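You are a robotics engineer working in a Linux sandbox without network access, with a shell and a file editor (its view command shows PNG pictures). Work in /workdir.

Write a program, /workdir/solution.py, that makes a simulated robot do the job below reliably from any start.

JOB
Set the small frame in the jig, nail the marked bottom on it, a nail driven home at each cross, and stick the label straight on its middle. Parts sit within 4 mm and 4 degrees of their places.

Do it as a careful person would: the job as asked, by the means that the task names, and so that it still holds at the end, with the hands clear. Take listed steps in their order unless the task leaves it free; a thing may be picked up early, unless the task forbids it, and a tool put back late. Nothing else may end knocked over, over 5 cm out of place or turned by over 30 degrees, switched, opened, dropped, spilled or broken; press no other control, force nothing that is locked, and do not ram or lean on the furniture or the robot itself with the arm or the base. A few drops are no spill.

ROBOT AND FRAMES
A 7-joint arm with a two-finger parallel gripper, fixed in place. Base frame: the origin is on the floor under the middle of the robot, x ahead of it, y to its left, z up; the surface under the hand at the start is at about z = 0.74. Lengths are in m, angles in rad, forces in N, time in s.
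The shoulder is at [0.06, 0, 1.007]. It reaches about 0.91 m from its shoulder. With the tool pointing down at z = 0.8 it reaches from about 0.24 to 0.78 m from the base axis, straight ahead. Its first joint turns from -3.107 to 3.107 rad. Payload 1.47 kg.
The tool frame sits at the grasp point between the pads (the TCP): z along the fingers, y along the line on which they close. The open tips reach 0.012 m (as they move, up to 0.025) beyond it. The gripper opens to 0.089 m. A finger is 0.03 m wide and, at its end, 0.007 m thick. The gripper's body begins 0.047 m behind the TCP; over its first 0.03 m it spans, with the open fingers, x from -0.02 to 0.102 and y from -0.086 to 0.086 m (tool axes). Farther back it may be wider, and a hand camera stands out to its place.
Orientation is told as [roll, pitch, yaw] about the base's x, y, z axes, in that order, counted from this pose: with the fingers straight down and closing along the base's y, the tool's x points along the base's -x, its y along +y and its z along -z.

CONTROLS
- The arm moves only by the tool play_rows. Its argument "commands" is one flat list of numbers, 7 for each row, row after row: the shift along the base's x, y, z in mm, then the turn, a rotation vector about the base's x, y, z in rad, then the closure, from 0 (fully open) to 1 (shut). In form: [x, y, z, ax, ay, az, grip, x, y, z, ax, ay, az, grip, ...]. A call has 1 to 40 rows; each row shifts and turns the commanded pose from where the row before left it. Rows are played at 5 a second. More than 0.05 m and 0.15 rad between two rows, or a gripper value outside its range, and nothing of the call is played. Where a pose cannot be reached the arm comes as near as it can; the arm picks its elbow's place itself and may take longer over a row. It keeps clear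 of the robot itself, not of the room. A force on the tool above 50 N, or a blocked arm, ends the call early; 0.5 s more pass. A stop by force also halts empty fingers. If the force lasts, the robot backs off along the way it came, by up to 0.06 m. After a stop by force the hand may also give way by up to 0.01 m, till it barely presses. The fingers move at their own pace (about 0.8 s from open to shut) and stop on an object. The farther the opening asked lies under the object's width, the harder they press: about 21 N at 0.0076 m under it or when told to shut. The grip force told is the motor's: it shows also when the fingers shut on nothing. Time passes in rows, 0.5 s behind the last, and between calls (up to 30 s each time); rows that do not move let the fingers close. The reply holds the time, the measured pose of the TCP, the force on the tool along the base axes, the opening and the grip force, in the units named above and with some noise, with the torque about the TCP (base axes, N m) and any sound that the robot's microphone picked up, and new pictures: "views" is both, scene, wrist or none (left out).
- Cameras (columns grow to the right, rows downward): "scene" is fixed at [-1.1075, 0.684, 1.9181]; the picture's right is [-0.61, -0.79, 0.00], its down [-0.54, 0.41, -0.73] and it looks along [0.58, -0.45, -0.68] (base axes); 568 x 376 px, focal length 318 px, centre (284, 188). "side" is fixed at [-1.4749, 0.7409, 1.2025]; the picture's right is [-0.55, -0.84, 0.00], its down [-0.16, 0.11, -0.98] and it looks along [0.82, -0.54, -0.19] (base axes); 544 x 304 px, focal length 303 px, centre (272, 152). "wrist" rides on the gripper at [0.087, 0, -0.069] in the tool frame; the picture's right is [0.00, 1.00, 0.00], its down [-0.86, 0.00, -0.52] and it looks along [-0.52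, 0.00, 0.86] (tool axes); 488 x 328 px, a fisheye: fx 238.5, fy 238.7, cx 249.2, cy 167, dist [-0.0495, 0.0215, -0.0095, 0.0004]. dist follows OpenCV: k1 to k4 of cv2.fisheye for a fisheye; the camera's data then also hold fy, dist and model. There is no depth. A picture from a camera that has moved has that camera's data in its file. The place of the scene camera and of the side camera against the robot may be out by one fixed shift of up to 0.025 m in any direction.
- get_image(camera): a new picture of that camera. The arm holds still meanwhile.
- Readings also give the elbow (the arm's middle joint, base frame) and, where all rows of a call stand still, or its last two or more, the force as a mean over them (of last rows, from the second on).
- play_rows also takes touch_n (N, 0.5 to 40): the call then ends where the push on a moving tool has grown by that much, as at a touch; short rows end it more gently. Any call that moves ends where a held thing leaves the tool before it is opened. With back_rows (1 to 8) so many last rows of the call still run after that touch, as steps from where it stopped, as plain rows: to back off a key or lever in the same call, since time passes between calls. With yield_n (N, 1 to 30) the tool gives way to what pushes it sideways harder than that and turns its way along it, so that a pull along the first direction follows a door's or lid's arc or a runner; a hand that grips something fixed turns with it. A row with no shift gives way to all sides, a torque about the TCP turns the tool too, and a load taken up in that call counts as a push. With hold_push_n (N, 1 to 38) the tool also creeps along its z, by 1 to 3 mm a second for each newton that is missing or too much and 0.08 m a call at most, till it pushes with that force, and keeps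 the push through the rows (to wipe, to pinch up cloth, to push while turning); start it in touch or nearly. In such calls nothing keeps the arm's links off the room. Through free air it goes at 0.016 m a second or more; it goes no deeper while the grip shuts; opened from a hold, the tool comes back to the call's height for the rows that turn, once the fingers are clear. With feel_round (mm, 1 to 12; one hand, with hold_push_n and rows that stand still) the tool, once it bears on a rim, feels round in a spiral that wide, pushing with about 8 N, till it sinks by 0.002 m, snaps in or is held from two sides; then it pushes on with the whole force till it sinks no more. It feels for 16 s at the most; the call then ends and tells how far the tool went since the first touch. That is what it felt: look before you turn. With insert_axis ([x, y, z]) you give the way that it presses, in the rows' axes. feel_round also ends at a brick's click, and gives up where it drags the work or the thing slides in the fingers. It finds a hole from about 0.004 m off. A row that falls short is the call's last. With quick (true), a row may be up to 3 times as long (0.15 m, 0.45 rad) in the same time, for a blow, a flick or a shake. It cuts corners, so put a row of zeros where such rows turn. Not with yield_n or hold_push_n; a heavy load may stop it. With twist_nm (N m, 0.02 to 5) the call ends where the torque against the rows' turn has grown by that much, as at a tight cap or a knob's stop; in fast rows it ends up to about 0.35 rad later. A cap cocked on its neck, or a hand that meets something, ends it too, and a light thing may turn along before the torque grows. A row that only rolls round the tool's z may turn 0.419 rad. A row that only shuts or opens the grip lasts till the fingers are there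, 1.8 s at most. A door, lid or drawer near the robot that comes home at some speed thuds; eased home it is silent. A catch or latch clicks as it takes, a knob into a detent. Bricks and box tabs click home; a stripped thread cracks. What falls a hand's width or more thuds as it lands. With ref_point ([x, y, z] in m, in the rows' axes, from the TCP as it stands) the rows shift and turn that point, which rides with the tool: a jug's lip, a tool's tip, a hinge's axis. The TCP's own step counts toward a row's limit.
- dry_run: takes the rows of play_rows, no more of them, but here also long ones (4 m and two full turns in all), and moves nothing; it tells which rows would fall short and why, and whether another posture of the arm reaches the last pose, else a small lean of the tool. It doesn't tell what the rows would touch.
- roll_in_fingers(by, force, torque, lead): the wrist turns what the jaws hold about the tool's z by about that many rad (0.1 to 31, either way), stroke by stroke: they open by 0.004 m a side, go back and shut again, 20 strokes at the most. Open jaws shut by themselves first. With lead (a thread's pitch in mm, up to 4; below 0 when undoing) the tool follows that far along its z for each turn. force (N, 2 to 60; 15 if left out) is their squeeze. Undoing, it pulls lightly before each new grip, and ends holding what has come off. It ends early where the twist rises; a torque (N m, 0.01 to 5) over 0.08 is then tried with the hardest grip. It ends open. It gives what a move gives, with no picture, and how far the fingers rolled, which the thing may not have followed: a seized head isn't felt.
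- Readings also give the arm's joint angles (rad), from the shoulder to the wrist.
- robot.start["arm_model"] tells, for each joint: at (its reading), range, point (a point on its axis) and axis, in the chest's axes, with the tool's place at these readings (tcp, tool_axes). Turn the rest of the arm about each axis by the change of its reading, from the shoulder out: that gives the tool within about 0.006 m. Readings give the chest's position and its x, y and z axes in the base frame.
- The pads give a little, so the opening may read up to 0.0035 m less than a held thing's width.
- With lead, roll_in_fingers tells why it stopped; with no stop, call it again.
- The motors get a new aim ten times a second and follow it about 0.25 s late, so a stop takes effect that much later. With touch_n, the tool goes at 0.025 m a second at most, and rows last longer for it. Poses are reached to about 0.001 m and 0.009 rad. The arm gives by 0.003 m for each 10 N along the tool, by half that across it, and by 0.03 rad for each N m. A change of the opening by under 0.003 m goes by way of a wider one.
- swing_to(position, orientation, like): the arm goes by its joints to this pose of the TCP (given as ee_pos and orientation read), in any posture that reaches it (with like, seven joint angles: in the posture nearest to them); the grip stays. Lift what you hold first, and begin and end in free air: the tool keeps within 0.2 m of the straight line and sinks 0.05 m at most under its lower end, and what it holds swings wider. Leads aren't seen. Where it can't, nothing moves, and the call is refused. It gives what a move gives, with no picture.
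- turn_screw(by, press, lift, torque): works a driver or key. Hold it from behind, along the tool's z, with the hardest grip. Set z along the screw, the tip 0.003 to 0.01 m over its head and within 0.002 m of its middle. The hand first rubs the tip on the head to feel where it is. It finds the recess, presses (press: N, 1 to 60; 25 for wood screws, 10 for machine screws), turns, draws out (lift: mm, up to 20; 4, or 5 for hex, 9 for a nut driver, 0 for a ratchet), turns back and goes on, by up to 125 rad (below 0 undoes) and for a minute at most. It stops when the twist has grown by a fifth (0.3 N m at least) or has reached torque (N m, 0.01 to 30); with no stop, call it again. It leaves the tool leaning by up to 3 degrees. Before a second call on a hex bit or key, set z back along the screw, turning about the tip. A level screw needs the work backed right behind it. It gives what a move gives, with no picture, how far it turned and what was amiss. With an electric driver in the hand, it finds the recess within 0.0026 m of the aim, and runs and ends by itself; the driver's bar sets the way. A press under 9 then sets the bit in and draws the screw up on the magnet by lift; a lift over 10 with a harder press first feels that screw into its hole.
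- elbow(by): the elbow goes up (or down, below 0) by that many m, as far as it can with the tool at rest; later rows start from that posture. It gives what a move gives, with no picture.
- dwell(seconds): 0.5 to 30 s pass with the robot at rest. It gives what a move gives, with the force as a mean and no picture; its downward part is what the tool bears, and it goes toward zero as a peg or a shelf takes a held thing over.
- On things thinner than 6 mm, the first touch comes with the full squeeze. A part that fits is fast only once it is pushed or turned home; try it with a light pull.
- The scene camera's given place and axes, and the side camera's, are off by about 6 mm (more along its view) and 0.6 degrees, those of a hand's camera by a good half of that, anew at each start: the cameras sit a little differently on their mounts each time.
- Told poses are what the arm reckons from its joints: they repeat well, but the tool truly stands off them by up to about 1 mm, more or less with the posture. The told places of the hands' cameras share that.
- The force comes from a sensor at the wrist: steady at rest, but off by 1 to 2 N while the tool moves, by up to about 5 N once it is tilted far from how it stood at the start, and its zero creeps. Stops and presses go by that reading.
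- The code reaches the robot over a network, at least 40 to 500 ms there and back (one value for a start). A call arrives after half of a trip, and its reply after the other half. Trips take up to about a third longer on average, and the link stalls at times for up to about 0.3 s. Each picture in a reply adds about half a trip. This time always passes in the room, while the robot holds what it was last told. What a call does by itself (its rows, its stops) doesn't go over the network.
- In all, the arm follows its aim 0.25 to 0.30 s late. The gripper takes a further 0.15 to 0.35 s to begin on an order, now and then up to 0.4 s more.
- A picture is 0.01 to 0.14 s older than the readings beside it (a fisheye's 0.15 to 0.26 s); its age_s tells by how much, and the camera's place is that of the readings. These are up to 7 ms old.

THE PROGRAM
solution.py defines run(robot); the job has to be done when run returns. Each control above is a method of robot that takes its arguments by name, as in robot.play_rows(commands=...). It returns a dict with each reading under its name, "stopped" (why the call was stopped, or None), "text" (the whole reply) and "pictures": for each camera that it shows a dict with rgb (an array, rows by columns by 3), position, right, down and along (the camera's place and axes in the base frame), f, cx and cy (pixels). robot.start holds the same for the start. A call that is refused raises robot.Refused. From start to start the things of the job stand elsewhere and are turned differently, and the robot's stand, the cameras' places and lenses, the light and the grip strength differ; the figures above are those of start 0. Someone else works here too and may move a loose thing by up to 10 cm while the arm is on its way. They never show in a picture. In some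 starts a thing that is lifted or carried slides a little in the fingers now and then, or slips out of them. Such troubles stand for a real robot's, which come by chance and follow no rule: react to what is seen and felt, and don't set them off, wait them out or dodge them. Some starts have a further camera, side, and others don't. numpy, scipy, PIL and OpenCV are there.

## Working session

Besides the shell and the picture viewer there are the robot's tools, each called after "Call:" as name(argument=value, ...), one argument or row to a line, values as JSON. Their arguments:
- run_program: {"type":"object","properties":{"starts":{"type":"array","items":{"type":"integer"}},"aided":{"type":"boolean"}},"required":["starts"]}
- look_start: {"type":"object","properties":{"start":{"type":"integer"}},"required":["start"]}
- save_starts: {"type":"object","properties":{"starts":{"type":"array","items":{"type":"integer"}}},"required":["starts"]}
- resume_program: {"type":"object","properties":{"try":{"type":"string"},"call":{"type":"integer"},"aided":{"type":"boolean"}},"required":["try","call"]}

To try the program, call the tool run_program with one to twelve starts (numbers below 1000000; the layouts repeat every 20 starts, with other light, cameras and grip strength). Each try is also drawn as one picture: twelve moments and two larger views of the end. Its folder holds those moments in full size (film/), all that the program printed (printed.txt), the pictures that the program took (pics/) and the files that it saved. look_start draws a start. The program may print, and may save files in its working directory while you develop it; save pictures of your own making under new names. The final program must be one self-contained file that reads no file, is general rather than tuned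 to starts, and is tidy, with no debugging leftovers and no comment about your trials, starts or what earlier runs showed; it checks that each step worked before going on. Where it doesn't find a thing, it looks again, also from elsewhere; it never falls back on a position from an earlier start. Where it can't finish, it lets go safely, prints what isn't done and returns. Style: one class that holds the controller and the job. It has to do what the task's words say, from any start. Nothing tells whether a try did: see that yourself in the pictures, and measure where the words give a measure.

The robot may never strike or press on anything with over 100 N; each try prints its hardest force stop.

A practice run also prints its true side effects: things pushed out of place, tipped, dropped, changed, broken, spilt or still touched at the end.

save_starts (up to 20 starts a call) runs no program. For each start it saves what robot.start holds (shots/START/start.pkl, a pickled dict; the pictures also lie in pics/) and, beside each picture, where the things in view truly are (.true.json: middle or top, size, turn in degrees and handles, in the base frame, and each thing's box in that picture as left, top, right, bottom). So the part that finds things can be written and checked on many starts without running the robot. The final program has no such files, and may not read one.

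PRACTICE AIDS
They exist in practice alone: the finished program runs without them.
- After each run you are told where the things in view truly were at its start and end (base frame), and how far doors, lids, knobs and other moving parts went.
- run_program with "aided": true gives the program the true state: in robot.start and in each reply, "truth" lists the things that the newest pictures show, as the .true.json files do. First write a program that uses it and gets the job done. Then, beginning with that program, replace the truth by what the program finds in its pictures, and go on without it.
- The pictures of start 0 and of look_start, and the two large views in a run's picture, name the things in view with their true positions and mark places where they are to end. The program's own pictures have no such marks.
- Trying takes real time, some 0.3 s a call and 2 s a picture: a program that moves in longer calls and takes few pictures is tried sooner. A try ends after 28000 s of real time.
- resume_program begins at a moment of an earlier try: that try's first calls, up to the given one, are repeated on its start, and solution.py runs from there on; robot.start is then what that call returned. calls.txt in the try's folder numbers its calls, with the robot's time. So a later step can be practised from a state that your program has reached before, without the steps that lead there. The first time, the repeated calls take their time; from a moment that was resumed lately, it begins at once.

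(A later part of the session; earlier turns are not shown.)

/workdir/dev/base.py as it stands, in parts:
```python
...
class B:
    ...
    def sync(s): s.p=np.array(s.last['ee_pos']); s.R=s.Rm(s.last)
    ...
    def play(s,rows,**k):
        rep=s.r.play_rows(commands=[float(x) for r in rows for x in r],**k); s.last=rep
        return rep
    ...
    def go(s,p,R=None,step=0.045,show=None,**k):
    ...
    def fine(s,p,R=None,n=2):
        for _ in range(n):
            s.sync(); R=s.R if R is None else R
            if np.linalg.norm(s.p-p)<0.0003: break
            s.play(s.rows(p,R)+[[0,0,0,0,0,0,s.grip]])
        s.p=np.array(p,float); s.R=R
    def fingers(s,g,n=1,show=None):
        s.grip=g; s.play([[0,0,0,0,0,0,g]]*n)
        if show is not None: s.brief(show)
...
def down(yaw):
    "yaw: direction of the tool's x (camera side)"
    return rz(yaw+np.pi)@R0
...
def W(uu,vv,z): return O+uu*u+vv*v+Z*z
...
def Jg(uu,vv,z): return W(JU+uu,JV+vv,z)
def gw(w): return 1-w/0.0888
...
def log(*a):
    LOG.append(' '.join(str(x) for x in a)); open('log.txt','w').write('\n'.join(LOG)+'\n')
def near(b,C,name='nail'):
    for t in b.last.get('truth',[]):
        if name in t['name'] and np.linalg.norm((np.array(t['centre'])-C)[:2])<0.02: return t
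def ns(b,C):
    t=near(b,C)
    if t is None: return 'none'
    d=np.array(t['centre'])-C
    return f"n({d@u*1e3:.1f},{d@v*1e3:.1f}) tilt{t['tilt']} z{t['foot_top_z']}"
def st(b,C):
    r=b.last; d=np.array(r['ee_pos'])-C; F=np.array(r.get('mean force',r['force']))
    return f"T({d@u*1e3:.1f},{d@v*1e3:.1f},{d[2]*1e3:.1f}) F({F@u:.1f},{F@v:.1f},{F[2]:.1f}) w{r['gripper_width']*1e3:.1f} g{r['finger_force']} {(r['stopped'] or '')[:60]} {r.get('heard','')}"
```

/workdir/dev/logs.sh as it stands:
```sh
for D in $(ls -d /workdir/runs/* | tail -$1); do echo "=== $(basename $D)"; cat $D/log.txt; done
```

```bash
cd /workdir; bash dev/logs.sh 1 | sed "s/{'name.*'tilt'/tilt/" | cut -c1-150
```

```text
=== 027_start20
--- D
7 T(-0.5,-0.8,-1.6) F(0.3,-1.4,10.9) w3.3 g24.2   n(-0.4,0.0) tilt3 z[0.804, 0.83]
8 T(-0.6,-0.8,-1.6) F(0.1,-1.4,10.9) w3.3 g24.7   n(-0.4,0.0) tilt3 z[0.804, 0.83]
9 T(-0.5,-0.8,-1.8) F(-0.3,-0.0,11.3) w3.3 g25.0   n(-0.4,0.0) tilt4 z[0.802, 0.829]
rel n(-0.4,0.0) tilt3 z[0.802, 0.829]
press T(-0.4,-1.0,-1.3) F(0.0,-0.1,0.7) w0.0 g22.8   n(-13.1,2.9) tilt88 z[0.803, 0.808]
press T(-0.9,-2.6,-5.5) F(-0.2,-0.0,0.2) w0.0 g22.6   n(-13.1,2.9) tilt88 z[0.803, 0.808]
press T(-0.6,-3.5,-9.8) F(0.0,0.1,0.5) w0.0 g22.8   n(-13.1,2.9) tilt88 z[0.803, 0.808]
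press T(-0.1,-4.4,-13.9) F(0.2,0.1,0.6) w0.0 g22.4   n(-13.1,2.9) tilt88 z[0.803, 0.808]
press T(-0.6,-6.0,-17.7) F(0.3,0.2,0.2) w0.0 g22.9   n(-13.1,2.9) tilt88 z[0.803, 0.808]
press T(-0.3,-6.8,-21.9) F(0.2,0.1,0.5) w0.0 g22.6   n(-13.1,2.9) tilt88 z[0.803, 0.808]
press T(-0.6,-7.2,-23.0) F(0.7,-0.2,3.9) w0.0 g22.5   n(-13.1,2.9) tilt87 z[0.803, 0.808]
press T(-0.5,-7.1,-23.7) F(1.4,-0.4,8.0) w0.0 g22.3   n(-13.1,2.9) tilt77 z[0.802, 0.812]
press T(-0.5,-7.1,-23.8) F(1.7,-1.5,13.3) w0.0 g21.3   n(-13.1,2.9) tilt76 z[0.802, 0.812]
press T(-0.4,-7.2,-23.8) F(1.8,-2.6,18.9) w0.0 g21.5   n(-13.1,2.9) tilt76 z[0.802, 0.812]
press T(-0.4,-7.2,-23.8) F(3.1,-3.2,23.9) w0.0 g21.9   n(-13.1,2.9) tilt76 z[0.802, 0.812]
press T(-0.5,-7.3,-23.8) F(3.2,-3.9,29.2) w0.0 g22.1   n(-13.1,2.9) tilt76 z[0.802, 0.812]
press T(-0.5,-7.3,-23.8) F(4.2,-4.9,34.5) w0.0 g22.4   n(-13.1,2.9) tilt76 z[0.802, 0.812]
press T(-0.5,-7.3,-23.9) F(4.7,-6.2,40.0) w0.0 g21.8   n(-13.1,2.9) tilt76 z[0.802, 0.812]
rel n(-14.5,-12.7) tilt88 z[0.802, 0.808]
--- A
slip T(-0.3,-1.5,-6.0) F(0.4,-1.5,6.0) w3.3 g25.2   n(0.3,-0.7) tilt3 z[0.798, 0.824]
slip T(-0.5,1.0,-6.4) F(0.6,-0.3,10.0) w3.3 g25.0   n(-0.4,0.0) tilt5 z[0.797, 0.824]
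slip T(-0.6,2.4,-6.9) F(0.6,0.8,13.1) w3.3 g24.9   n(0.3,0.7) tilt8 z[0.797, 0.824]
rel n(-1.1,12.0) tilt85 z[0.8, 0.806]
--- B
15 T(-0.6,-2.3,-6.5) F(0.8,-1.2,11.0) w3.3 g24.9   n(-1.1,-2.1) tilt2 z[0.804, 0.83]
16 T(-0.7,-2.2,-6.5) F(0.8,-1.0,11.2) w3.3 g25.3   n(-1.1,-2.1) tilt2 z[0.804, 0.83]
17 T(-0.8,-2.2,-6.5) F(0.7,-1.0,11.0) w3.3 g24.7   n(-1.1,-2.1) tilt2 z[0.804, 0.83]
18 T(-0.6,-2.3,-6.7) F(0.6,0.1,11.3) w3.3 g24.7   n(-1.1,-2.1) tilt3 z[0.802, 0.829]
slip T(-0.3,-1.7,-15.3) F(0.7,0.2,13.3) w3.3 g25.2   n(-0.4,-1.4) tilt1 z[0.802, 0.829]
rel n(-0.4,-1.4) tilt1 z[0.803, 0.829]
--- C
7 T(-0.5,0.3,-2.6) F(0.5,-0.7,10.5) w3.3 g24.7   n(-0.4,0.1) tilt3 z[0.804, 0.83]
8 T(-0.5,0.3,-2.6) F(0.6,-0.6,10.3) w3.3 g24.6   n(-0.4,0.1) tilt3 z[0.804, 0.83]
9 T(-1.1,0.3,-3.9) F(1.1,-0.5,10.2) w3.3 g24.8   n(-0.4,0.1) tilt3 z[0.802, 0.829]
unl T(-0.5,-0.4,-4.1) F(0.3,0.3,6.7) w3.3 g24.7   n(-0.4,0.1) tilt3 z[0.804, 0.83] tilt: 0, 'foot_top_z': [0.798, 0.804]}
unl T(-0.3,-0.4,-4.0) F(0.2,-0.2,3.5) w3.3 g24.3   n(-0.4,0.1) tilt3 z[0.804, 0.83] tilt: 0, 'foot_top_z': [0.798, 0.804]}
unl T(-0.2,-1.1,-4.1) F(-0.0,0.5,2.3) w3.3 g25.0   n(0.3,-0.6) tilt4 z[0.804, 0.83] tilt: 0, 'foot_top_z': [0.798, 0.804]}
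unl T(-0.1,-0.7,-2.9) F(0.2,-0.1,0.2) w3.3 g24.8   n(-0.4,0.1) tilt4 z[0.805, 0.831] tilt: 0, 'foot_top_z': [0.798, 0.804]}
unl T(-0.0,-0.8,-0.6) F(0.3,-0.2,0.1) w3.3 g24.2   n(0.3,-0.6) tilt4 z[0.807, 0.834] tilt: 0, 'foot_top_z': [0.798, 0.804]}
unl T(-0.0,-0.8,1.3) F(0.1,-0.0,0.2) w3.3 g24.6   n(0.3,-0.6) tilt4 z[0.809, 0.836] tilt: 0, 'foot_top_z': [0.798, 0.804]}
unl T(0.1,-0.9,3.4) F(0.4,-0.1,0.2) w3.3 g24.6   n(0.3,-0.6) tilt4 z[0.811, 0.838] tilt: 0, 'foot_top_z': [0.798, 0.804]}
rel none
--- E
1 T(-0.8,0.6,0.1) F(0.0,-0.5,10.7) w3.3 g25.5   n(-0.4,0.1) tilt2 z[0.804, 0.83]
2 T(-0.9,0.5,0.1) F(-0.1,0.2,10.7) w3.3 g25.0   n(-0.4,0.1) tilt3 z[0.804, 0.83]
3 T(-0.8,0.7,-0.2) F(-0.1,-0.5,12.1) w3.6 g25.0   n(-0.4,0.1) tilt3 z[0.802, 0.829]
rel n(-1.1,0.8) tilt3 z[0.802, 0.829]
side T(-2.1,0.4,0.1) F(-0.2,0.1,-0.1) w0.0 g22.8   n(-1.1,0.8) tilt3 z[0.802, 0.829]
side T(-3.0,0.1,-0.1) F(0.0,-0.1,-0.1) w0.0 g22.6   n(-1.1,0.8) tilt3 z[0.802, 0.829]
side T(-5.0,0.6,-0.1) F(0.0,-0.1,-0.0) w0.0 g22.8   n(-1.1,0.8) tilt3 z[0.802, 0.829]
side T(-6.1,-0.1,-0.1) F(0.1,0.2,0.0) w0.0 g22.5   n(-1.1,0.8) tilt3 z[0.802, 0.829]
side T(-8.2,0.3,-0.1) F(0.0,0.2,0.1) w0.0 g23.4   n(-14.5,0.1) tilt88 z[0.803, 0.808]
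side T(-9.1,-0.0,-0.1) F(-0.0,-0.1,0.2) w0.0 g22.3   n(-14.5,0.1) tilt88 z[0.803, 0.808]
side T(-11.5,0.3,-0.3) F(-0.1,-0.0,0.6) w0.0 g22.4   n(-14.5,0.1) tilt88 z[0.803, 0.808]
rel n(-14.5,0.1) tilt88 z[0.803, 0.808]
--- F
jab T(-0.5,3.9,-6.7) F(0.5,1.4,12.2) w3.3 g24.8   n(-0.4,3.0) tilt9 z[0.802, 0.829]
rel n(-0.4,3.0) tilt9 z[0.802, 0.829]
```

```bash
cd /workdir; cat > dev/exp1.py <<'E'

def test(b,cases):
    R=down(a+np.pi/2)
    for (i,j),(L,rows,d,lat) in zip([(0,1),(1,1),(-1,1),(0,-1),(1,-1),(-1,-1)],cases):
        off=-R[:,2]*(0.0232-L)
        N=W(0.5448+0.042*i,-0.0853+0.02*j,0.7866)+off
        b.grip=gw(0.012)
        b.go(N+Z*0.06,R); b.go(N-R[:,2]*0.02,R); b.fine(N,R)
        b.fingers(1,3)
        b.go(b.p+Z*0.015,step=0.01); b.go(N+Z*0.07)
        C=Jg(0.082*i,0.0023+0.0545*j-0.001*j,0.804+0.0256)+off
        b.go(C+Z*0.03); b.go(C+Z*0.004,views='wrist'); 
        t=near(b,C)
        if t is None: log('lost'); continue
        gap=t['foot_top_z'][0]-0.804; C=C+Z*(b.last['ee_pos'][2]-C[2]-gap)
        top=C+Z*(sum(rows)-d)/1000; b.go(top); b.fine(top)
        if np.linalg.norm(b.last['ee_pos']-top)>0.002: log('short'); b.sync(); continue
        rad=np.array([C[0]-0.06,C[1],0]); rad/=np.linalg.norm(rad)
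        lat=list(lat)+[0]*9
        b.play([[*(-rad*l)[:2],-x,0,0,0,1] for x,l in zip(rows+[0,0],lat)],quick=True); s=st(b,C)+ns(b,C)
        b.sync(); b.fingers(gw(0.012),2);  b.sync(); b.go(b.p+Z*0.04); log((L,rows,d,lat[:len(rows)+1]),s,'| rel',ns(b,C))
E
cat dev/base.py dev/exp1.py > solution.py; cat >> solution.py <<'E'
def run(robot):
    b=B(robot); b.brief=lambda *a:None; b.truth=lambda *a:None
    test(b,[(0.003,[100],17,[]),(0.003,[100],20,[]),(0.003,[147],14,[]),(0.003,[147],17,[]),(0.003,[70],22,[]),(0.003,[50,50],22,[])])
E
```

```text
(no output)
```

Call:
resume_program(
  try="026_start260",
  call=48,
  aided=true,
)

```text
start 260: the program ran to its end; ended at 182 s after 84 calls; force stops 0; side effects: none; picture: runs/028_start260/film.png
truly, at the start (base frame, m): small frame middle [0.034, 0.636, 0.763], turned -62.0 degrees; marked bottom middle [0.154, 0.748, 0.788], turned -45.0 degrees; paper label middle [0.655, 0.373, 0.816], turned -27.0 degrees; peen hammer middle [0.436, 0.17, 0.788], turned -45.0 degrees
truly, at the end (base frame, m): small frame middle [0.324, 0.495, 0.775], turned -45.0 degrees; marked bottom middle [0.321, 0.495, 0.803], turned -46.0 degrees; wire nail middle [0.446, 0.327, 0.771], turned 124.0 degrees; wire nail middle [0.304, 0.587, 0.817], turned -47.0 degrees; wire nail middle [0.371, 0.514, 0.807], turned 1.0 degrees; wire nail middle [0.489, 0.483, 0.741], turned -64.0 degrees; paper label middle [0.655, 0.373, 0.816], turned -27.0 degrees; peen hammer middle [0.436, 0.17, 0.788], turned -45.0 degrees; leaflet middle [0.48, 0.782, 0.873], turned -48.0 degrees
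```

```bash
cd /workdir; bash dev/logs.sh 1 | cut -c1-220
```

```text
=== 028_start260
(0.003, [100], 17, [0, 0]) T(0.7,-0.0,-16.6) F(-0.2,0.5,1.1) w2.7 g17.1  n(1.0,-0.4) tilt3 z[0.804, 0.83] | rel n(3.1,-13.9) tilt88 z[0.803, 0.808]
(0.003, [100], 20, [0, 0]) T(0.5,-0.2,-19.8) F(0.1,0.7,0.6) w2.7 g16.8  n(1.0,1.0) tilt5 z[0.804, 0.83] | rel n(3.2,-11.1) tilt88 z[0.803, 0.808]
(0.003, [147], 14, [0, 0]) T(0.1,-0.7,-14.6) F(-0.0,0.7,-0.7) w3.1 g17.1  n(1.0,-0.4) tilt0 z[0.804, 0.83] | rel n(0.3,-1.2) tilt1 z[0.804, 0.83]
(0.003, [147], 17, [0, 0]) T(0.7,-0.1,-16.1) F(-0.2,1.1,0.7) w3.1 g17.4  n(1.0,0.5) tilt11 z[0.806, 0.832] | rel none
(0.003, [70], 22, [0, 0]) T(-0.6,2.1,-17.4) F(0.3,0.7,6.2) w3.1 g16.9  n(-0.4,1.9) tilt2 z[0.804, 0.83] | rel n(11.7,13.9) tilt88 z[0.803, 0.808]
lost
```

```bash
cd /workdir; cat dev/base.py dev/exp1.py > solution.py; cat >> solution.py <<'E'
def run(robot):
    b=B(robot); b.brief=lambda *a:None; b.truth=lambda *a:None
    test(b,[(0.003,[100,5],20,[]),(0.003,[100,7],24,[]),(0.003,[147,7],19,[]),(0.003,[147,7],16,[]),(0.003,[147,7],13,[]),(0.003,[120,7],20,[])])
E
```

```text
(no output)
```

Call:
resume_program(
  try="026_start260",
  call=48,
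  aided=true,
)

```text
start 260: the program ran to its end; ended at 192 s after 88 calls; force stops 0; side effects: none; picture: runs/029_start260/film.png
truly, at the start (base frame, m): small frame middle [0.034, 0.636, 0.763], turned -62.0 degrees; marked bottom middle [0.154, 0.748, 0.788], turned -45.0 degrees; paper label middle [0.655, 0.373, 0.816], turned -27.0 degrees; peen hammer middle [0.436, 0.17, 0.788], turned -45.0 degrees
truly, at the end (base frame, m): small frame middle [0.324, 0.495, 0.775], turned -45.0 degrees; marked bottom middle [0.324, 0.496, 0.801], turned -45.0 degrees; wire nail middle [0.237, 0.527, 0.805], turned -35.0 degrees; wire nail middle [0.296, 0.582, 0.805], turned -54.0 degrees; wire nail middle [0.352, 0.526, 0.805], turned -43.0 degrees; wire nail middle [0.421, 0.476, 0.816], turned -45.0 degrees; paper label middle [0.655, 0.373, 0.816], turned -27.0 degrees; peen hammer middle [0.436, 0.17, 0.788], turned -45.0 degrees; leaflet middle [0.48, 0.782, 0.873], turned -48.0 degrees
```

```bash
cd /workdir; bash dev/logs.sh 1 | cut -c1-220
```

```text
=== 029_start260
(0.003, [100, 5], 20, [0, 0, 0]) T(-1.1,1.7,-16.8) F(-0.1,0.4,5.1) w3.1 g16.6  n(-0.4,1.0) tilt1 z[0.804, 0.83] | rel n(-0.4,-13.2) tilt88 z[0.803, 0.808]
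(0.003, [100, 7], 24, [0, 0, 0]) T(-0.2,1.2,-20.2) F(-0.0,0.8,5.1) w2.7 g17.0  n(0.3,1.7) tilt3 z[0.803, 0.829] | rel n(-0.4,1.0) tilt3 z[0.803, 0.829]
(0.003, [147, 7], 19, [0, 0, 0]) T(0.1,-0.6,-19.5) F(-0.0,-0.2,1.1) w2.7 g16.6  n(1.0,-0.4) tilt1 z[0.804, 0.83] | rel n(1.0,-11.8) tilt88 z[0.802, 0.808]
(0.003, [147, 7], 16, [0, 0, 0]) T(-0.8,1.3,-14.0) F(-0.4,0.4,4.1) w3.1 g16.5  n(0.3,2.6) tilt5 z[0.804, 0.83] | rel none
(0.003, [147, 7], 13, [0, 0, 0]) T(-0.5,0.9,-9.8) F(-0.6,-0.1,4.2) w3.1 g16.7  n(0.3,1.2) tilt4 z[0.804, 0.83] | rel none
(0.003, [120, 7], 20, [0, 0, 0]) T(-0.8,2.3,-14.6) F(0.0,0.5,7.2) w3.1 g16.3  n(0.3,1.2) tilt3 z[0.804, 0.83] | rel n(-2.5,13.9) tilt88 z[0.803, 0.808]
```

```bash
cd /workdir; cat > dev/exp2.py <<'E'

def test(b,cases):
    R=down(a+np.pi/2); still=[[0,0,0,0,0,0,1]]*2
    for (i,j),(L,th,more) in zip([(0,1),(1,1),(-1,1),(0,-1),(1,-1),(-1,-1)],cases):
        off=-R[:,2]*(0.0232-L); log('---',L,th,more)
        N=W(0.5448+0.042*i,-0.0853+0.02*j,0.7866)+off
        b.grip=gw(0.012)
        b.go(N+Z*0.06,R); b.go(N-R[:,2]*0.02,R); b.fine(N,R)
        b.fingers(1,3)
        b.go(b.p+Z*0.015,step=0.01); b.go(N+Z*0.07)
        C=Jg(0.082*i,0.0023+0.0545*j-0.001*j,0.804+0.0256)+off
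        b.go(C+Z*0.03); b.go(C+Z*0.004,views='wrist'); 
        t=near(b,C)
        if t is None: log('lost'); continue
        gap=t['foot_top_z'][0]-0.804; Lr=L+0.004-gap+b.last['ee_pos'][2]-C[2]-0.004; C=C+Z*(b.last['ee_pos'][2]-C[2]-gap)
        b.fine(C+Z*0.001); rad=np.array([C[0]-0.06,C[1],0]); rad/=np.linalg.norm(rad)
        b.play([[0,0,-1,0,0,0,1]]+[[*(-rad*0.33)[:2],-1.1,0,0,0,1]]*4+still); log('load',round(L-(C[2]-0.8296-off[2]),4),st(b,C),ns(b,C))
        if th:
            b.play([[0,0,0,*(v*th/6),1]]*6+still,ref_point=[0,0,-(0.0232-L+0.0005)]); log('tilt',st(b,C),ns(b,C))
        n=0
        for k in range(30 if th==0 else 10):
            b.play([[*(-rad*(0.2 if th or k<2 else 0))[:2],-0.7,0,0,0,1]]+still); log(k,st(b,C),ns(b,C))
            t=near(b,C)
            if t is None or (t['foot_top_z'][0]<0.8025 and t['tilt']<10): n+=1
            if n>more or b.last['ee_pos'][2]<0.804+0.0245: break
        b.sync(); b.fingers(gw(0.016),2);  b.sync(); b.go(b.p+Z*0.04); log('rel',ns(b,C))
E
cat dev/base.py dev/exp2.py > solution.py; cat >> solution.py <<'E'
def run(robot):
    b=B(robot); b.brief=lambda *a:None; b.truth=lambda *a:None
    test(b,[(0.003,0.3,0),(0.003,0.4,0),(0.002,0.45,1),(0.004,0.25,1),(0.003,0.35,3),(0.014,0,0)])
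E
```

```text
(no output)
```

Call:
resume_program(
  try="026_start260",
  call=48,
  aided=true,
)

```text
start 260: the program ran to its end; ended at 295 s after 169 calls; force stops 0; side effects: none; picture: runs/030_start260/film.png
truly, at the start (base frame, m): small frame middle [0.034, 0.636, 0.763], turned -62.0 degrees; marked bottom middle [0.154, 0.748, 0.788], turned -45.0 degrees; paper label middle [0.655, 0.373, 0.816], turned -27.0 degrees; peen hammer middle [0.436, 0.17, 0.788], turned -45.0 degrees
truly, at the end (base frame, m): small frame middle [0.324, 0.495, 0.775], turned -45.0 degrees; marked bottom middle [0.324, 0.495, 0.801], turned -45.0 degrees; wire nail middle [0.298, 0.585, 0.805], turned -20.0 degrees; wire nail middle [0.354, 0.528, 0.805], turned -29.0 degrees; wire nail middle [0.416, 0.469, 0.805], turned 171.0 degrees; paper label middle [0.655, 0.373, 0.816], turned -27.0 degrees; peen hammer middle [0.436, 0.17, 0.788], turned -45.0 degrees; leaflet middle [0.48, 0.782, 0.873], turned -48.0 degrees
```

```bash
cd /workdir; bash dev/logs.sh 1 | cut -c1-220
```

```text
=== 030_start260
--- 0.003 0.3 0
load 0.0022 T(-0.2,0.2,-0.4) F(0.4,-0.3,5.5) w3.5 g17.1   n(1.0,1.0) tilt4 z[0.804, 0.83]
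tilt T(7.7,-0.0,-1.8) F(1.2,-0.3,4.2) w3.5 g16.7   n(1.0,1.0) tilt7 z[0.804, 0.83]
0 T(8.0,0.3,-1.9) F(1.3,-0.5,5.5) w3.5 g16.8   n(1.0,1.0) tilt7 z[0.803, 0.83]
1 T(7.7,-0.0,-1.9) F(1.5,0.4,5.4) w3.5 g16.9   n(1.0,1.0) tilt7 z[0.803, 0.83]
2 T(8.8,0.1,-2.0) F(1.4,0.2,6.5) w3.5 g16.9   n(1.7,0.3) tilt9 z[0.803, 0.83]
3 T(8.7,0.1,-2.1) F(1.9,-0.6,8.2) w3.5 g16.9   n(1.0,1.0) tilt9 z[0.803, 0.83]
4 T(8.7,0.2,-2.1) F(1.8,-0.5,8.2) w3.5 g17.0   n(1.0,1.0) tilt9 z[0.803, 0.83]
5 T(9.1,-0.3,-3.3) F(2.4,-0.5,8.4) w3.5 g17.2   n(1.7,0.3) tilt12 z[0.803, 0.83]
6 T(9.2,-0.2,-3.4) F(2.3,-0.7,8.1) w3.5 g16.7   n(1.7,0.3) tilt13 z[0.803, 0.83]
7 T(9.4,-0.1,-4.3) F(2.0,-0.5,8.4) w3.5 g17.0   n(2.4,1.0) tilt13 z[0.803, 0.83]
8 T(9.3,-0.9,-5.4) F(2.2,-0.7,7.9) w3.1 g16.9   n(1.7,0.3) tilt15 z[0.803, 0.83]
9 T(9.2,-1.0,-5.4) F(2.1,-0.6,7.8) w3.1 g16.7   n(1.7,0.3) tilt15 z[0.803, 0.83]
rel n(-2.5,-9.6) tilt88 z[0.802, 0.808]
--- 0.003 0.4 0
load 0.0027 T(0.3,0.1,-0.6) F(0.2,-0.7,5.9) w3.5 g17.6   n(0.3,0.3) tilt3 z[0.804, 0.83]
tilt T(10.9,-0.0,-2.9) F(1.7,-0.1,4.2) w3.5 g17.6   n(1.0,1.0) tilt12 z[0.803, 0.83]
0 T(11.3,0.2,-3.2) F(2.0,-0.2,5.7) w3.5 g16.9   n(1.8,0.3) tilt14 z[0.803, 0.83]
1 T(11.1,-0.0,-3.4) F(2.2,-0.4,5.7) w3.5 g17.2   n(1.0,1.0) tilt15 z[0.803, 0.83]
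2 T(11.1,-0.0,-3.5) F(2.7,-0.5,7.0) w3.5 g17.0   n(1.0,1.0) tilt16 z[0.803, 0.83]
3 T(10.9,-0.0,-3.5) F(2.7,-0.3,7.0) w3.5 g16.7   n(1.0,1.0) tilt16 z[0.803, 0.83]
4 T(12.3,0.0,-4.0) F(2.7,-0.5,8.0) w3.5 g16.9   n(1.8,0.3) tilt19 z[0.803, 0.829]
5 T(12.0,-0.8,-4.6) F(2.6,-0.4,8.1) w3.5 g17.4   n(1.8,0.3) tilt19 z[0.803, 0.829]
6 T(11.9,-0.7,-4.8) F(2.8,-0.8,8.3) w3.5 g16.9   n(1.8,0.3) tilt19 z[0.803, 0.829]
7 T(11.7,-0.4,-5.9) F(2.8,-0.8,8.1) w3.1 g17.0   n(1.8,0.3) tilt20 z[0.803, 0.829]
8 T(11.6,-1.2,-6.6) F(2.8,-0.7,7.8) w3.1 g16.7   n(1.0,-0.4) tilt21 z[0.803, 0.829]
9 T(12.6,-1.2,-7.2) F(3.1,-0.9,8.0) w3.1 g16.9   n(1.8,0.3) tilt24 z[0.803, 0.829]
rel n(0.3,-6.8) tilt88 z[0.802, 0.808]
--- 0.002 0.45 1
load 0.0013 T(-0.3,0.1,-0.8) F(-0.1,-0.1,5.3) w3.5 g17.6   n(1.0,1.0) tilt4 z[0.804, 0.83]
tilt T(11.9,0.3,-3.7) F(1.6,-0.1,4.7) w3.5 g17.4   n(2.4,1.0) tilt8 z[0.803, 0.83]
0 T(11.7,0.1,-3.7) F(2.1,0.2,5.7) w3.5 g17.1   n(1.7,0.3) tilt8 z[0.803, 0.83]
1 T(11.7,0.0,-3.7) F(2.0,0.2,5.6) w3.5 g17.2   n(1.7,0.3) tilt8 z[0.803, 0.83]
2 T(11.5,-0.0,-3.8) F(2.3,-0.2,7.1) w3.5 g17.6   n(1.7,0.3) tilt8 z[0.803, 0.83]
3 T(11.8,0.0,-3.9) F(1.9,-0.6,8.3) w3.5 g17.2   n(1.7,0.3) tilt9 z[0.803, 0.83]
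4 T(11.8,0.0,-3.9) F(1.9,-0.5,8.2) w3.5 g16.7   n(1.7,0.3) tilt9 z[0.803, 0.83]
5 T(12.0,0.0,-4.0) F(2.5,-0.5,9.5) w3.5 g17.4   n(1.7,0.3) tilt10 z[0.803, 0.83]
6 T(13.0,-0.0,-4.4) F(2.7,-0.5,10.4) w3.5 g17.5   n(2.4,1.0) tilt12 z[0.803, 0.83]
7 T(12.9,0.0,-4.6) F(2.9,-0.6,10.6) w3.5 g17.6   n(2.4,1.0) tilt12 z[0.803, 0.83]
8 T(14.0,0.4,-5.9) F(4.2,-0.5,10.2) w3.5 g17.0   n(3.1,0.3) tilt17 z[0.803, 0.829]
9 T(14.6,-0.2,-6.9) F(4.5,-0.6,10.4) w3.5 g17.6   n(3.1,0.3) tilt19 z[0.803, 0.829]
rel n(-0.4,-8.9) tilt88 z[0.802, 0.808]
--- 0.004 0.25 1
load 0.003 T(0.3,0.8,-1.0) F(-0.1,-0.7,6.4) w3.1 g17.3   n(1.0,1.9) tilt1 z[0.804, 0.83]
tilt T(7.2,1.0,-2.0) F(1.5,-0.6,5.5) w3.5 g17.0   n(1.7,1.2) tilt6 z[0.804, 0.83]
0 T(8.2,0.8,-2.2) F(1.7,-0.2,6.5) w3.5 g16.9   n(2.4,1.9) tilt8 z[0.803, 0.83]
1 T(8.0,0.8,-2.2) F(1.8,-0.3,6.6) w3.5 g16.6   n(2.4,1.9) tilt8 z[0.803, 0.83]
2 T(8.0,1.1,-2.5) F(1.9,0.0,8.3) w3.5 g17.4   n(2.4,1.9) tilt9 z[0.803, 0.83]
3 T(7.9,1.0,-2.5) F(1.7,0.3,8.2) w3.5 g16.7   n(2.4,1.9) tilt9 z[0.803, 0.83]
4 T(7.9,1.0,-2.6) F(2.0,0.0,9.7) w3.5 g17.5   n(2.4,1.9) tilt9 z[0.803, 0.83]
5 T(7.9,1.0,-2.6) F(1.9,0.1,9.7) w3.5 g17.0   n(2.4,1.9) tilt9 z[0.803, 0.83]
6 T(8.0,0.1,-5.5) F(2.2,0.0,8.2) w3.1 g16.8   n(2.4,0.5) tilt11 z[0.803, 0.83]
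7 T(7.9,-0.6,-5.9) F(2.1,-0.1,8.2) w3.1 g17.0   n(2.4,0.5) tilt12 z[0.803, 0.83]
8 T(8.1,-0.5,-6.3) F(2.2,-0.6,8.3) w3.1 g17.0   n(2.4,0.5) tilt12 z[0.803, 0.83]
9 T(8.3,-1.0,-7.4) F(1.7,-0.7,8.3) w3.1 g17.1   n(2.4,0.5) tilt14 z[0.803, 0.83]
rel none
--- 0.003 0.35 3
load 0.0038 T(-0.5,0.5,-0.2) F(0.1,-0.4,7.3) w3.1 g17.2   n(-0.4,0.5) tilt2 z[0.804, 0.83]
tilt T(9.0,0.1,-2.2) F(2.5,-0.0,6.0) w3.5 g17.6   n(1.0,0.5) tilt10 z[0.803, 0.83]
0 T(9.0,0.1,-2.2) F(2.5,-0.2,6.8) w3.5 g17.1   n(1.0,0.5) tilt10 z[0.803, 0.83]
1 T(9.4,0.2,-2.4) F(2.8,-0.8,8.6) w3.5 g17.0   n(1.0,0.5) tilt11 z[0.803, 0.83]
2 T(9.4,0.2,-2.4) F(3.0,-0.7,8.4) w3.5 g17.1   n(1.0,0.5) tilt11 z[0.803, 0.83]
3 T(10.0,0.3,-2.9) F(3.5,-0.4,9.8) w3.5 g16.9   n(1.0,0.5) tilt13 z[0.803, 0.83]
4 T(9.9,0.3,-3.0) F(3.5,-0.5,9.8) w3.5 g17.1   n(1.0,0.5) tilt13 z[0.803, 0.83]
5 T(9.0,-0.7,-6.2) F(2.7,-0.6,6.9) w3.1 g17.0   n(0.3,-0.2) tilt17 z[0.803, 0.829]
6 T(9.0,-0.7,-6.2) F(2.5,-0.3,6.7) w3.1 g16.9   n(0.3,-0.2) tilt17 z[0.803, 0.829]
7 T(9.2,-0.6,-6.6) F(2.6,-0.7,7.9) w3.1 g17.1   n(0.3,-0.2) tilt18 z[0.803, 0.829]
8 T(8.9,-1.7,-7.4) F(2.4,-0.8,7.8) w3.1 g16.8   n(1.0,-0.9) tilt19 z[0.803, 0.829]
9 T(9.7,-1.5,-8.1) F(2.7,-1.1,7.9) w3.1 g16.7   n(1.8,-0.2) tilt22 z[0.803, 0.829]
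rel none
--- 0.014 0 0
load 0.0143 T(-0.2,0.3,-0.5) F(-0.0,-0.9,4.5) w3.1 g17.3   n(0.3,1.2) tilt4 z[0.804, 0.83]
0 T(-0.3,0.6,-0.5) F(-0.1,-0.9,5.9) w3.1 g17.4   n(-0.4,1.9) tilt3 z[0.804, 0.83]
1 T(-0.4,0.6,-0.6) F(0.0,-0.4,7.0) w3.1 g16.8   n(-0.4,1.9) tilt3 z[0.804, 0.83]
2 T(-0.4,0.6,-0.6) F(-0.1,-0.3,6.9) w3.1 g16.7   n(-0.4,1.9) tilt3 z[0.804, 0.83]
3 T(-1.1,0.8,-0.8) F(-0.2,-0.6,8.2) w3.1 g17.4   n(-0.4,1.9) tilt3 z[0.804, 0.83]
4 T(-0.8,1.1,-1.9) F(0.2,-0.5,8.3) w3.1 g16.4   n(-0.4,1.9) tilt2 z[0.804, 0.83]
5 T(-0.8,1.1,-1.9) F(0.3,-0.5,8.3) w3.1 g16.6   n(-0.4,1.9) tilt2 z[0.804, 0.83]
6 T(-0.6,1.5,-2.9) F(-0.2,-0.3,8.5) w3.1 g17.0   n(-0.4,1.9) tilt2 z[0.804, 0.83]
7 T(-0.6,1.5,-2.9) F(-0.2,-0.3,8.4) w3.1 g16.6   n(-0.4,1.9) tilt2 z[0.804, 0.83]
8 T(-0.8,0.8,-4.2) F(-0.2,-0.6,8.3) w3.1 g16.9   n(-0.4,1.9) tilt3 z[0.804, 0.83]
9 T(-0.8,0.8,-4.2) F(-0.3,-0.7,8.4) w3.1 g16.6   n(-0.4,1.9) tilt3 z[0.804, 0.83]
10 T(-0.8,0.8,-5.6) F(0.2,-0.7,8.3) w3.1 g17.0   n(-0.4,1.9) tilt3 z[0.804, 0.83]
11 T(-0.8,0.9,-5.9) F(0.2,-0.7,8.3) w3.1 g16.5   n(-0.4,1.9) tilt3 z[0.804, 0.83]
12 T(-0.7,1.3,-7.3) F(0.2,-0.6,8.2) w2.7 g17.0   n(-0.4,1.9) tilt2 z[0.804, 0.83]
13 T(-0.8,1.4,-7.3) F(0.2,-0.5,8.2) w2.7 g16.5   n(-0.4,1.9) tilt2 z[0.804, 0.83]
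14 T(-0.8,1.3,-8.4) F(0.3,-0.6,8.2) w2.7 g16.9   n(-0.4,1.9) tilt2 z[0.804, 0.83]
15 T(-1.0,0.6,-9.2) F(0.4,-0.7,8.3) w2.7 g16.7   n(-0.4,1.9) tilt4 z[0.804, 0.83]
16 T(-1.0,0.6,-9.2) F(0.6,-1.0,8.8) w2.7 g16.3   n(-0.4,1.9) tilt4 z[0.804, 0.83]
17 T(-1.0,0.6,-9.3) F(1.0,-1.9,10.7) w2.7 g16.2   n(-0.4,1.9) tilt4 z[0.804, 0.83]
18 T(-1.0,0.6,-9.3) F(1.5,-2.7,12.5) w2.7 g17.5   n(-0.4,1.9) tilt4 z[0.804, 0.83]
19 T(-1.0,0.6,-9.3) F(1.5,-2.7,12.6) w2.7 g16.9   n(-0.4,1.9) tilt4 z[0.804, 0.83]
20 T(-1.0,0.6,-9.3) F(2.0,-3.6,14.4) w2.7 g16.6   n(-0.4,1.9) tilt4 z[0.804, 0.83]
21 T(-1.0,0.6,-9.3) F(2.5,-4.4,16.2) w2.7 g16.7   n(-0.4,1.9) tilt4 z[0.804, 0.83]
22 T(-1.0,0.6,-9.3) F(2.5,-4.3,16.2) w2.7 g16.3   n(-0.4,1.9) tilt4 z[0.804, 0.83]
23 T(-1.0,0.6,-9.3) F(3.0,-5.1,18.0) w2.7 g16.6   n(-0.4,1.9) tilt4 z[0.804, 0.83]
24 T(-1.1,0.7,-9.3) F(3.4,-5.9,19.8) w2.7 g16.4   n(-0.4,1.9) tilt4 z[0.804, 0.83]
25 T(-1.1,0.7,-9.3) F(3.9,-6.6,21.4) w2.7 g16.4   n(-0.4,1.9) tilt4 z[0.804, 0.83]
26 T(-1.1,0.7,-9.3) F(3.9,-6.7,21.6) w2.7 g16.7   n(-0.4,1.9) tilt4 z[0.804, 0.83]
27 T(-1.1,0.7,-9.3) F(4.4,-7.5,23.5) w2.7 g16.4   n(-0.4,1.9) tilt4 z[0.804, 0.83]
28 T(-1.1,0.7,-9.4) F(3.6,-8.0,24.8) w2.7 g16.5   n(-0.4,1.9) tilt4 z[0.804, 0.83]
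29 T(-1.1,0.7,-9.4) F(3.5,-7.9,24.9) w2.7 g16.5   n(-0.4,1.9) tilt4 z[0.804, 0.83]
rel none
```

```bash
cd /workdir; cat > dev/exp2.py <<'E'

def test(b,cases):
    R=down(a+np.pi/2); still=[[0,0,0,0,0,0,1]]*2
    for (i,j),(L,th,Fmax) in zip([(0,1),(1,1),(-1,1),(0,-1),(1,-1),(-1,-1)],cases):
        off=-R[:,2]*(0.0232-L); log('---',L,th,Fmax)
        N=W(0.5448+0.042*i,-0.0853+0.02*j,0.7866)+off
        b.grip=gw(0.012)
        b.go(N+Z*0.06,R); b.go(N-R[:,2]*0.02,R); b.fine(N,R)
        b.fingers(1,3)
        b.go(b.p+Z*0.015,step=0.01); b.go(N+Z*0.07)
        C=Jg(0.082*i,0.0023+0.0545*j-0.001*j,0.804+0.0256)+off
        b.go(C+Z*0.03); b.go(C+Z*0.004,views='wrist'); 
        t=near(b,C)
        if t is None: log('lost'); continue
        gap=t['foot_top_z'][0]-0.804; C=C+Z*(b.last['ee_pos'][2]-C[2]-gap)
        b.fine(C+Z*0.001); rad=np.array([C[0]-0.06,C[1],0]); rad/=np.linalg.norm(rad)
        def head():
            Rm=b.Rm(b.last); Q=np.array(b.last['ee_pos'])+0.0232*Rm[:,2]; Lh=(0.8296-Q[2])/-Rm[2,2]
            y=Rm[:,1]*np.sign(Rm[:,1]@u)
            return Q-Lh*Rm[:,2]-y*max(0,b.last['gripper_width']-0.0035)/2,Lh
        P=head()[0]
        b.play([[0,0,-1,0,0,0,1]]+[[*(-rad*0.33)[:2],-1.1,0,0,0,1]]*4+still)
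        def show(tag):
            h,Lh=head(); log(tag,f"h({(h-P)@u*1e3:.1f},{(h-P)@v*1e3:.1f}) L{Lh*1e3:.1f}",st(b,C).split(')',1)[1],ns(b,C))
        show('load')
        for k in range(3):
            h,Lh=head(); e=(P-h)*1000-u*0.7; F=b.last['mean force'][2]; dz=-(7-F)/1.45-0.5
            b.play([[e[0]/2,e[1]/2,dz/2,*(v*th/6),1]]*2+still,ref_point=[float(x) for x in (h-np.array(b.last['ee_pos']))]); show('tilt')
        for k in range(10):
            h,Lh=head(); e=(P-h)*800-rad*0.3-u*0.2
            b.play([[e[0],e[1],-1.0,0,0,0,1]]+still); show(k)
            if b.last['mean force'][2]>Fmax or Lh>0.008: break
        b.sync(); b.fingers(gw(0.025),2);  b.sync(); b.go(b.p+Z*0.04); log('rel',ns(b,C))
E
cat dev/base.py dev/exp2.py > solution.py; cat >> solution.py <<'E'
def run(robot):
    b=B(robot); b.brief=lambda *a:None; b.truth=lambda *a:None
    test(b,[(0.003,0.45,13),(0.003,0.6,13),(0.004,0.45,13),(0.004,0.6,15),(0.002,0.5,16),(0.005,0.5,13)])
E
```

```text
(no output)
```

Call:
resume_program(
  try="026_start260",
  call=48,
  aided=true,
)

```text
start 260: the program ran to its end; ended at 232 s after 120 calls; force stops 0; side effects: none; picture: runs/031_start260/film.png
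truly, at the start (base frame, m): small frame middle [0.034, 0.636, 0.763], turned -62.0 degrees; marked bottom middle [0.154, 0.748, 0.788], turned -45.0 degrees; paper label middle [0.655, 0.373, 0.816], turned -27.0 degrees; peen hammer middle [0.436, 0.17, 0.788], turned -45.0 degrees
truly, at the end (base frame, m): small frame middle [0.324, 0.495, 0.775], turned -45.0 degrees; marked bottom middle [0.324, 0.496, 0.801], turned -45.0 degrees; wire nail middle [0.224, 0.518, 0.805], turned 28.0 degrees; wire nail middle [0.277, 0.462, 0.805], turned 27.0 degrees; wire nail middle [0.339, 0.401, 0.805], turned 17.0 degrees; wire nail middle [0.301, 0.591, 0.805], turned 21.0 degrees; wire nail middle [0.355, 0.534, 0.805], turned 22.0 degrees; paper label middle [0.655, 0.373, 0.816], turned -27.0 degrees; peen hammer middle [0.436, 0.17, 0.788], turned -45.0 degrees; leaflet middle [0.48, 0.782, 0.873], turned -48.0 degrees
```

```bash
cd /workdir; bash dev/logs.sh 1 | cut -c1-220
```

```text
=== 031_start260
--- 0.003 0.45 13
load h(-0.4,-0.2) L2.3  F(0.1,-0.1,5.2) w3.5 g16.9   n(-0.4,-0.4) tilt3 z[0.804, 0.83]
tilt h(0.8,0.4) L3.0  F(0.6,-0.2,6.4) w3.5 g17.1   n(0.3,0.3) tilt4 z[0.804, 0.83]
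tilt h(0.1,1.6) L3.2  F(1.6,0.0,7.6) w3.5 g16.9   n(-0.4,1.0) tilt3 z[0.804, 0.83]
tilt h(1.3,-0.7) L4.1  F(2.6,0.4,6.4) w3.5 g17.0   n(-1.1,-1.2) tilt11 z[0.803, 0.83]
0 h(0.4,-0.4) L4.0  F(3.6,-1.3,8.9) w3.5 g16.9   n(-1.8,-0.4) tilt9 z[0.803, 0.83]
1 h(0.5,0.3) L4.1  F(3.6,-0.7,9.8) w3.5 g17.4   n(-1.1,0.3) tilt10 z[0.803, 0.83]
2 h(0.4,0.2) L4.1  F(4.1,-1.0,11.2) w3.5 g17.5   n(-1.1,0.3) tilt9 z[0.803, 0.83]
3 h(0.7,-0.5) L5.5  F(4.0,-0.5,10.5) w3.5 g16.9   n(-1.8,-0.4) tilt12 z[0.802, 0.829]
4 h(0.6,-0.3) L5.8  F(4.3,-1.1,11.1) w3.5 g17.2   n(-2.5,0.3) tilt12 z[0.802, 0.829]
5 h(1.1,-1.1) L10.3  F(3.9,-0.3,6.9) w3.1 g16.5   n(-3.9,-1.2) tilt23 z[0.803, 0.829]
6 h(0.3,-0.8) L11.1  F(3.8,-0.6,7.4) w3.1 g17.1   n(-5.3,-1.2) tilt24 z[0.803, 0.829]
rel n(-6.1,-4.7) tilt88 z[0.803, 0.808]
--- 0.003 0.6 13
load h(-0.3,0.0) L5.7  F(0.1,-0.6,5.7) w3.1 g16.9   n(0.3,0.3) tilt2 z[0.804, 0.83]
tilt h(2.5,0.9) L6.4  F(1.9,-0.6,6.8) w3.5 g17.4   n(1.0,1.0) tilt7 z[0.804, 0.83]
tilt h(-0.1,0.1) L7.6  F(2.5,0.1,5.7) w3.1 g17.2   n(-3.9,0.3) tilt18 z[0.803, 0.829]
tilt h(0.1,-2.1) L13.4  F(-0.4,0.2,2.4) w3.1 g17.3   n(-11.7,-1.9) tilt39 z[0.803, 0.826]
0 h(0.9,-0.9) L13.6  F(-0.5,-0.7,4.0) w3.5 g16.9   n(-11.0,-1.2) tilt40 z[0.803, 0.825]
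rel n(-11.7,-0.4) tilt88 z[0.803, 0.808]
--- 0.004 0.45 13
load h(0.1,-0.5) L4.6  F(-0.0,-0.4,5.3) w3.1 g16.8   n(1.0,1.0) tilt4 z[0.804, 0.83]
tilt h(0.3,1.2) L4.9  F(1.3,-0.4,6.8) w3.5 g16.9   n(1.0,1.0) tilt3 z[0.804, 0.83]
tilt h(1.7,1.2) L5.2  F(2.9,0.1,6.9) w3.5 g17.0   n(1.0,1.0) tilt8 z[0.804, 0.83]
tilt h(0.7,-0.2) L6.7  F(3.2,0.1,6.9) w3.5 g16.2   n(-2.5,0.3) tilt20 z[0.803, 0.829]
0 h(0.1,-0.1) L6.7  F(3.9,-0.4,8.3) w3.5 g17.0   n(-4.0,0.3) tilt20 z[0.803, 0.829]
1 h(0.1,-0.1) L7.7  F(3.5,-0.0,7.7) w3.5 g17.4   n(-4.0,0.3) tilt21 z[0.803, 0.829]
2 h(0.8,-0.9) L9.3  F(3.3,-0.2,7.8) w3.1 g16.7   n(-3.2,-0.4) tilt23 z[0.803, 0.829]
3 h(0.3,-0.8) L10.0  F(4.0,-0.4,7.8) w3.1 g17.2   n(-4.0,0.3) tilt23 z[0.803, 0.829]
rel n(-2.5,-2.6) tilt88 z[0.802, 0.808]
--- 0.004 0.6 15
load h(-0.4,0.9) L6.9  F(-0.5,-0.6,6.1) w3.1 g17.2   n(1.0,0.5) tilt2 z[0.804, 0.83]
tilt h(2.4,1.3) L7.1  F(2.4,0.2,6.8) w3.1 g17.2   n(1.7,1.2) tilt6 z[0.804, 0.83]
tilt h(-0.3,-1.1) L9.0  F(2.1,0.1,5.3) w3.1 g17.3   n(-4.6,-0.9) tilt20 z[0.803, 0.829]
tilt h(0.8,-1.9) L14.0  F(0.8,0.4,2.9) w3.1 g17.0   n(-9.6,-1.6) tilt37 z[0.803, 0.826]
0 h(1.1,-1.2) L14.5  F(1.6,-1.0,4.8) w3.1 g17.2   n(-9.6,-0.2) tilt38 z[0.803, 0.826]
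rel n(-10.3,-3.8) tilt88 z[0.803, 0.808]
--- 0.002 0.5 16
load h(1.3,-0.3) L2.6  F(0.2,-0.3,5.2) w3.5 g17.4   n(1.0,0.5) tilt6 z[0.804, 0.83]
tilt h(0.1,2.2) L3.3  F(0.5,-0.3,7.9) w3.5 g17.2   n(0.3,1.2) tilt2 z[0.804, 0.83]
tilt h(0.8,-0.0) L4.0  F(1.9,-0.0,6.8) w3.5 g17.0   n(0.3,-0.2) tilt6 z[0.803, 0.83]
tilt h(-0.3,-0.8) L4.5  F(2.9,0.0,6.9) w3.5 g16.9   n(-3.2,0.5) tilt14 z[0.803, 0.83]
0 h(1.5,-1.0) L5.5  F(3.4,-0.4,8.3) w3.5 g17.3   n(-2.5,-0.2) tilt18 z[0.803, 0.829]
1 h(0.4,0.1) L5.2  F(4.3,-1.0,9.5) w3.5 g17.1   n(-3.2,0.5) tilt16 z[0.803, 0.829]
2 h(0.6,-0.4) L8.6  F(3.5,-0.2,7.4) w3.5 g17.8   n(-5.3,-0.2) tilt24 z[0.803, 0.828]
3 h(-0.3,-1.0) L9.1  F(3.7,-0.5,7.5) w3.1 g17.1   n(-6.7,-0.2) tilt25 z[0.803, 0.828]
rel n(-5.3,-3.1) tilt90 z[0.803, 0.807]
--- 0.005 0.5 13
load h(-0.9,0.4) L7.0  F(-0.3,-0.5,6.0) w3.1 g17.4   n(0.3,1.2) tilt2 z[0.804, 0.83]
tilt h(2.1,1.2) L7.4  F(1.6,0.6,6.6) w3.1 g17.3   n(1.7,1.2) tilt5 z[0.804, 0.83]
tilt h(0.4,0.4) L8.4  F(2.8,0.2,6.7) w3.1 g16.9   n(-1.8,0.5) tilt14 z[0.803, 0.83]
tilt h(-1.0,-1.2) L11.1  F(2.1,0.3,5.0) w3.1 g17.0   n(-7.5,-0.9) tilt27 z[0.803, 0.828]
0 h(0.9,-0.3) L12.1  F(2.4,-0.4,5.6) w3.1 g17.1   n(-6.8,-0.2) tilt31 z[0.803, 0.827]
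rel n(-5.4,-1.6) tilt88 z[0.803, 0.808]
```

```bash
cd /workdir; python3 - <<'E'
s=open('dev/exp2.py').read()
s=s.replace("(L,th,Fmax) in","(L,th,bias,Fmax) in").replace("log('---',L,th,Fmax)","log('---',L,th,bias,Fmax)")
i=s.index("        for k in range(3):"); j=s.index("        b.sync(); b.fingers(gw(0.025)")
s=s[:i]+'''        P2=P-u*bias
        for k in range(2):
            h,Lh=head(); e=(P2-h)*1000-u*0.7; F=b.last['mean force'][2]; dz=-(6-F)/1.45-0.2
            b.play([[e[0]/2,e[1]/2,dz/2,*(v*th/4),1]]*2+still,ref_point=[float(x) for x in (h-np.array(b.last['ee_pos']))]); show('tilt')
        for k in range(12):
            h,Lh=head(); e=(P2-h)*700-rad*0.25-u*0.3
            b.play([[e[0],e[1],-0.9,0,0,0,1]]+still); show(k)
            if b.last['mean force'][2]>Fmax or Lh>0.009: break
'''+s[j:]
open('dev/exp2.py','w').write(s)
E
cat dev/base.py dev/exp2.py > solution.py; cat >> solution.py <<'E'
def run(robot):
    b=B(robot); b.brief=lambda *a:None; b.truth=lambda *a:None
    test(b,[(0.003,0.2,0.002,13),(0.003,0.28,0.001,13),(0.003,0.15,0.003,13),(0.002,0.3,0.002,13),(0.004,0.12,0.002,13),(0.002,0.2,0.002,13)])
E
```

```text
(no output)
```

Call:
resume_program(
  try="026_start260",
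  call=48,
  aided=true,
)

```text
start 260: the program ran to its end; ended at 250 s after 132 calls; force stops 0; side effects: none; picture: runs/032_start260/film.png
truly, at the start (base frame, m): small frame middle [0.034, 0.636, 0.763], turned -62.0 degrees; marked bottom middle [0.154, 0.748, 0.788], turned -45.0 degrees; paper label middle [0.655, 0.373, 0.816], turned -27.0 degrees; peen hammer middle [0.436, 0.17, 0.788], turned -45.0 degrees
truly, at the end (base frame, m): small frame middle [0.324, 0.495, 0.775], turned -45.0 degrees; marked bottom middle [0.324, 0.496, 0.801], turned -45.0 degrees; wire nail middle [0.303, 0.585, 0.805], turned 5.0 degrees; wire nail middle [0.351, 0.531, 0.805], turned -26.0 degrees; wire nail middle [0.419, 0.474, 0.805], turned 16.0 degrees; paper label middle [0.655, 0.373, 0.816], turned -27.0 degrees; peen hammer middle [0.436, 0.17, 0.788], turned -45.0 degrees; leaflet middle [0.48, 0.782, 0.873], turned -48.0 degrees
```

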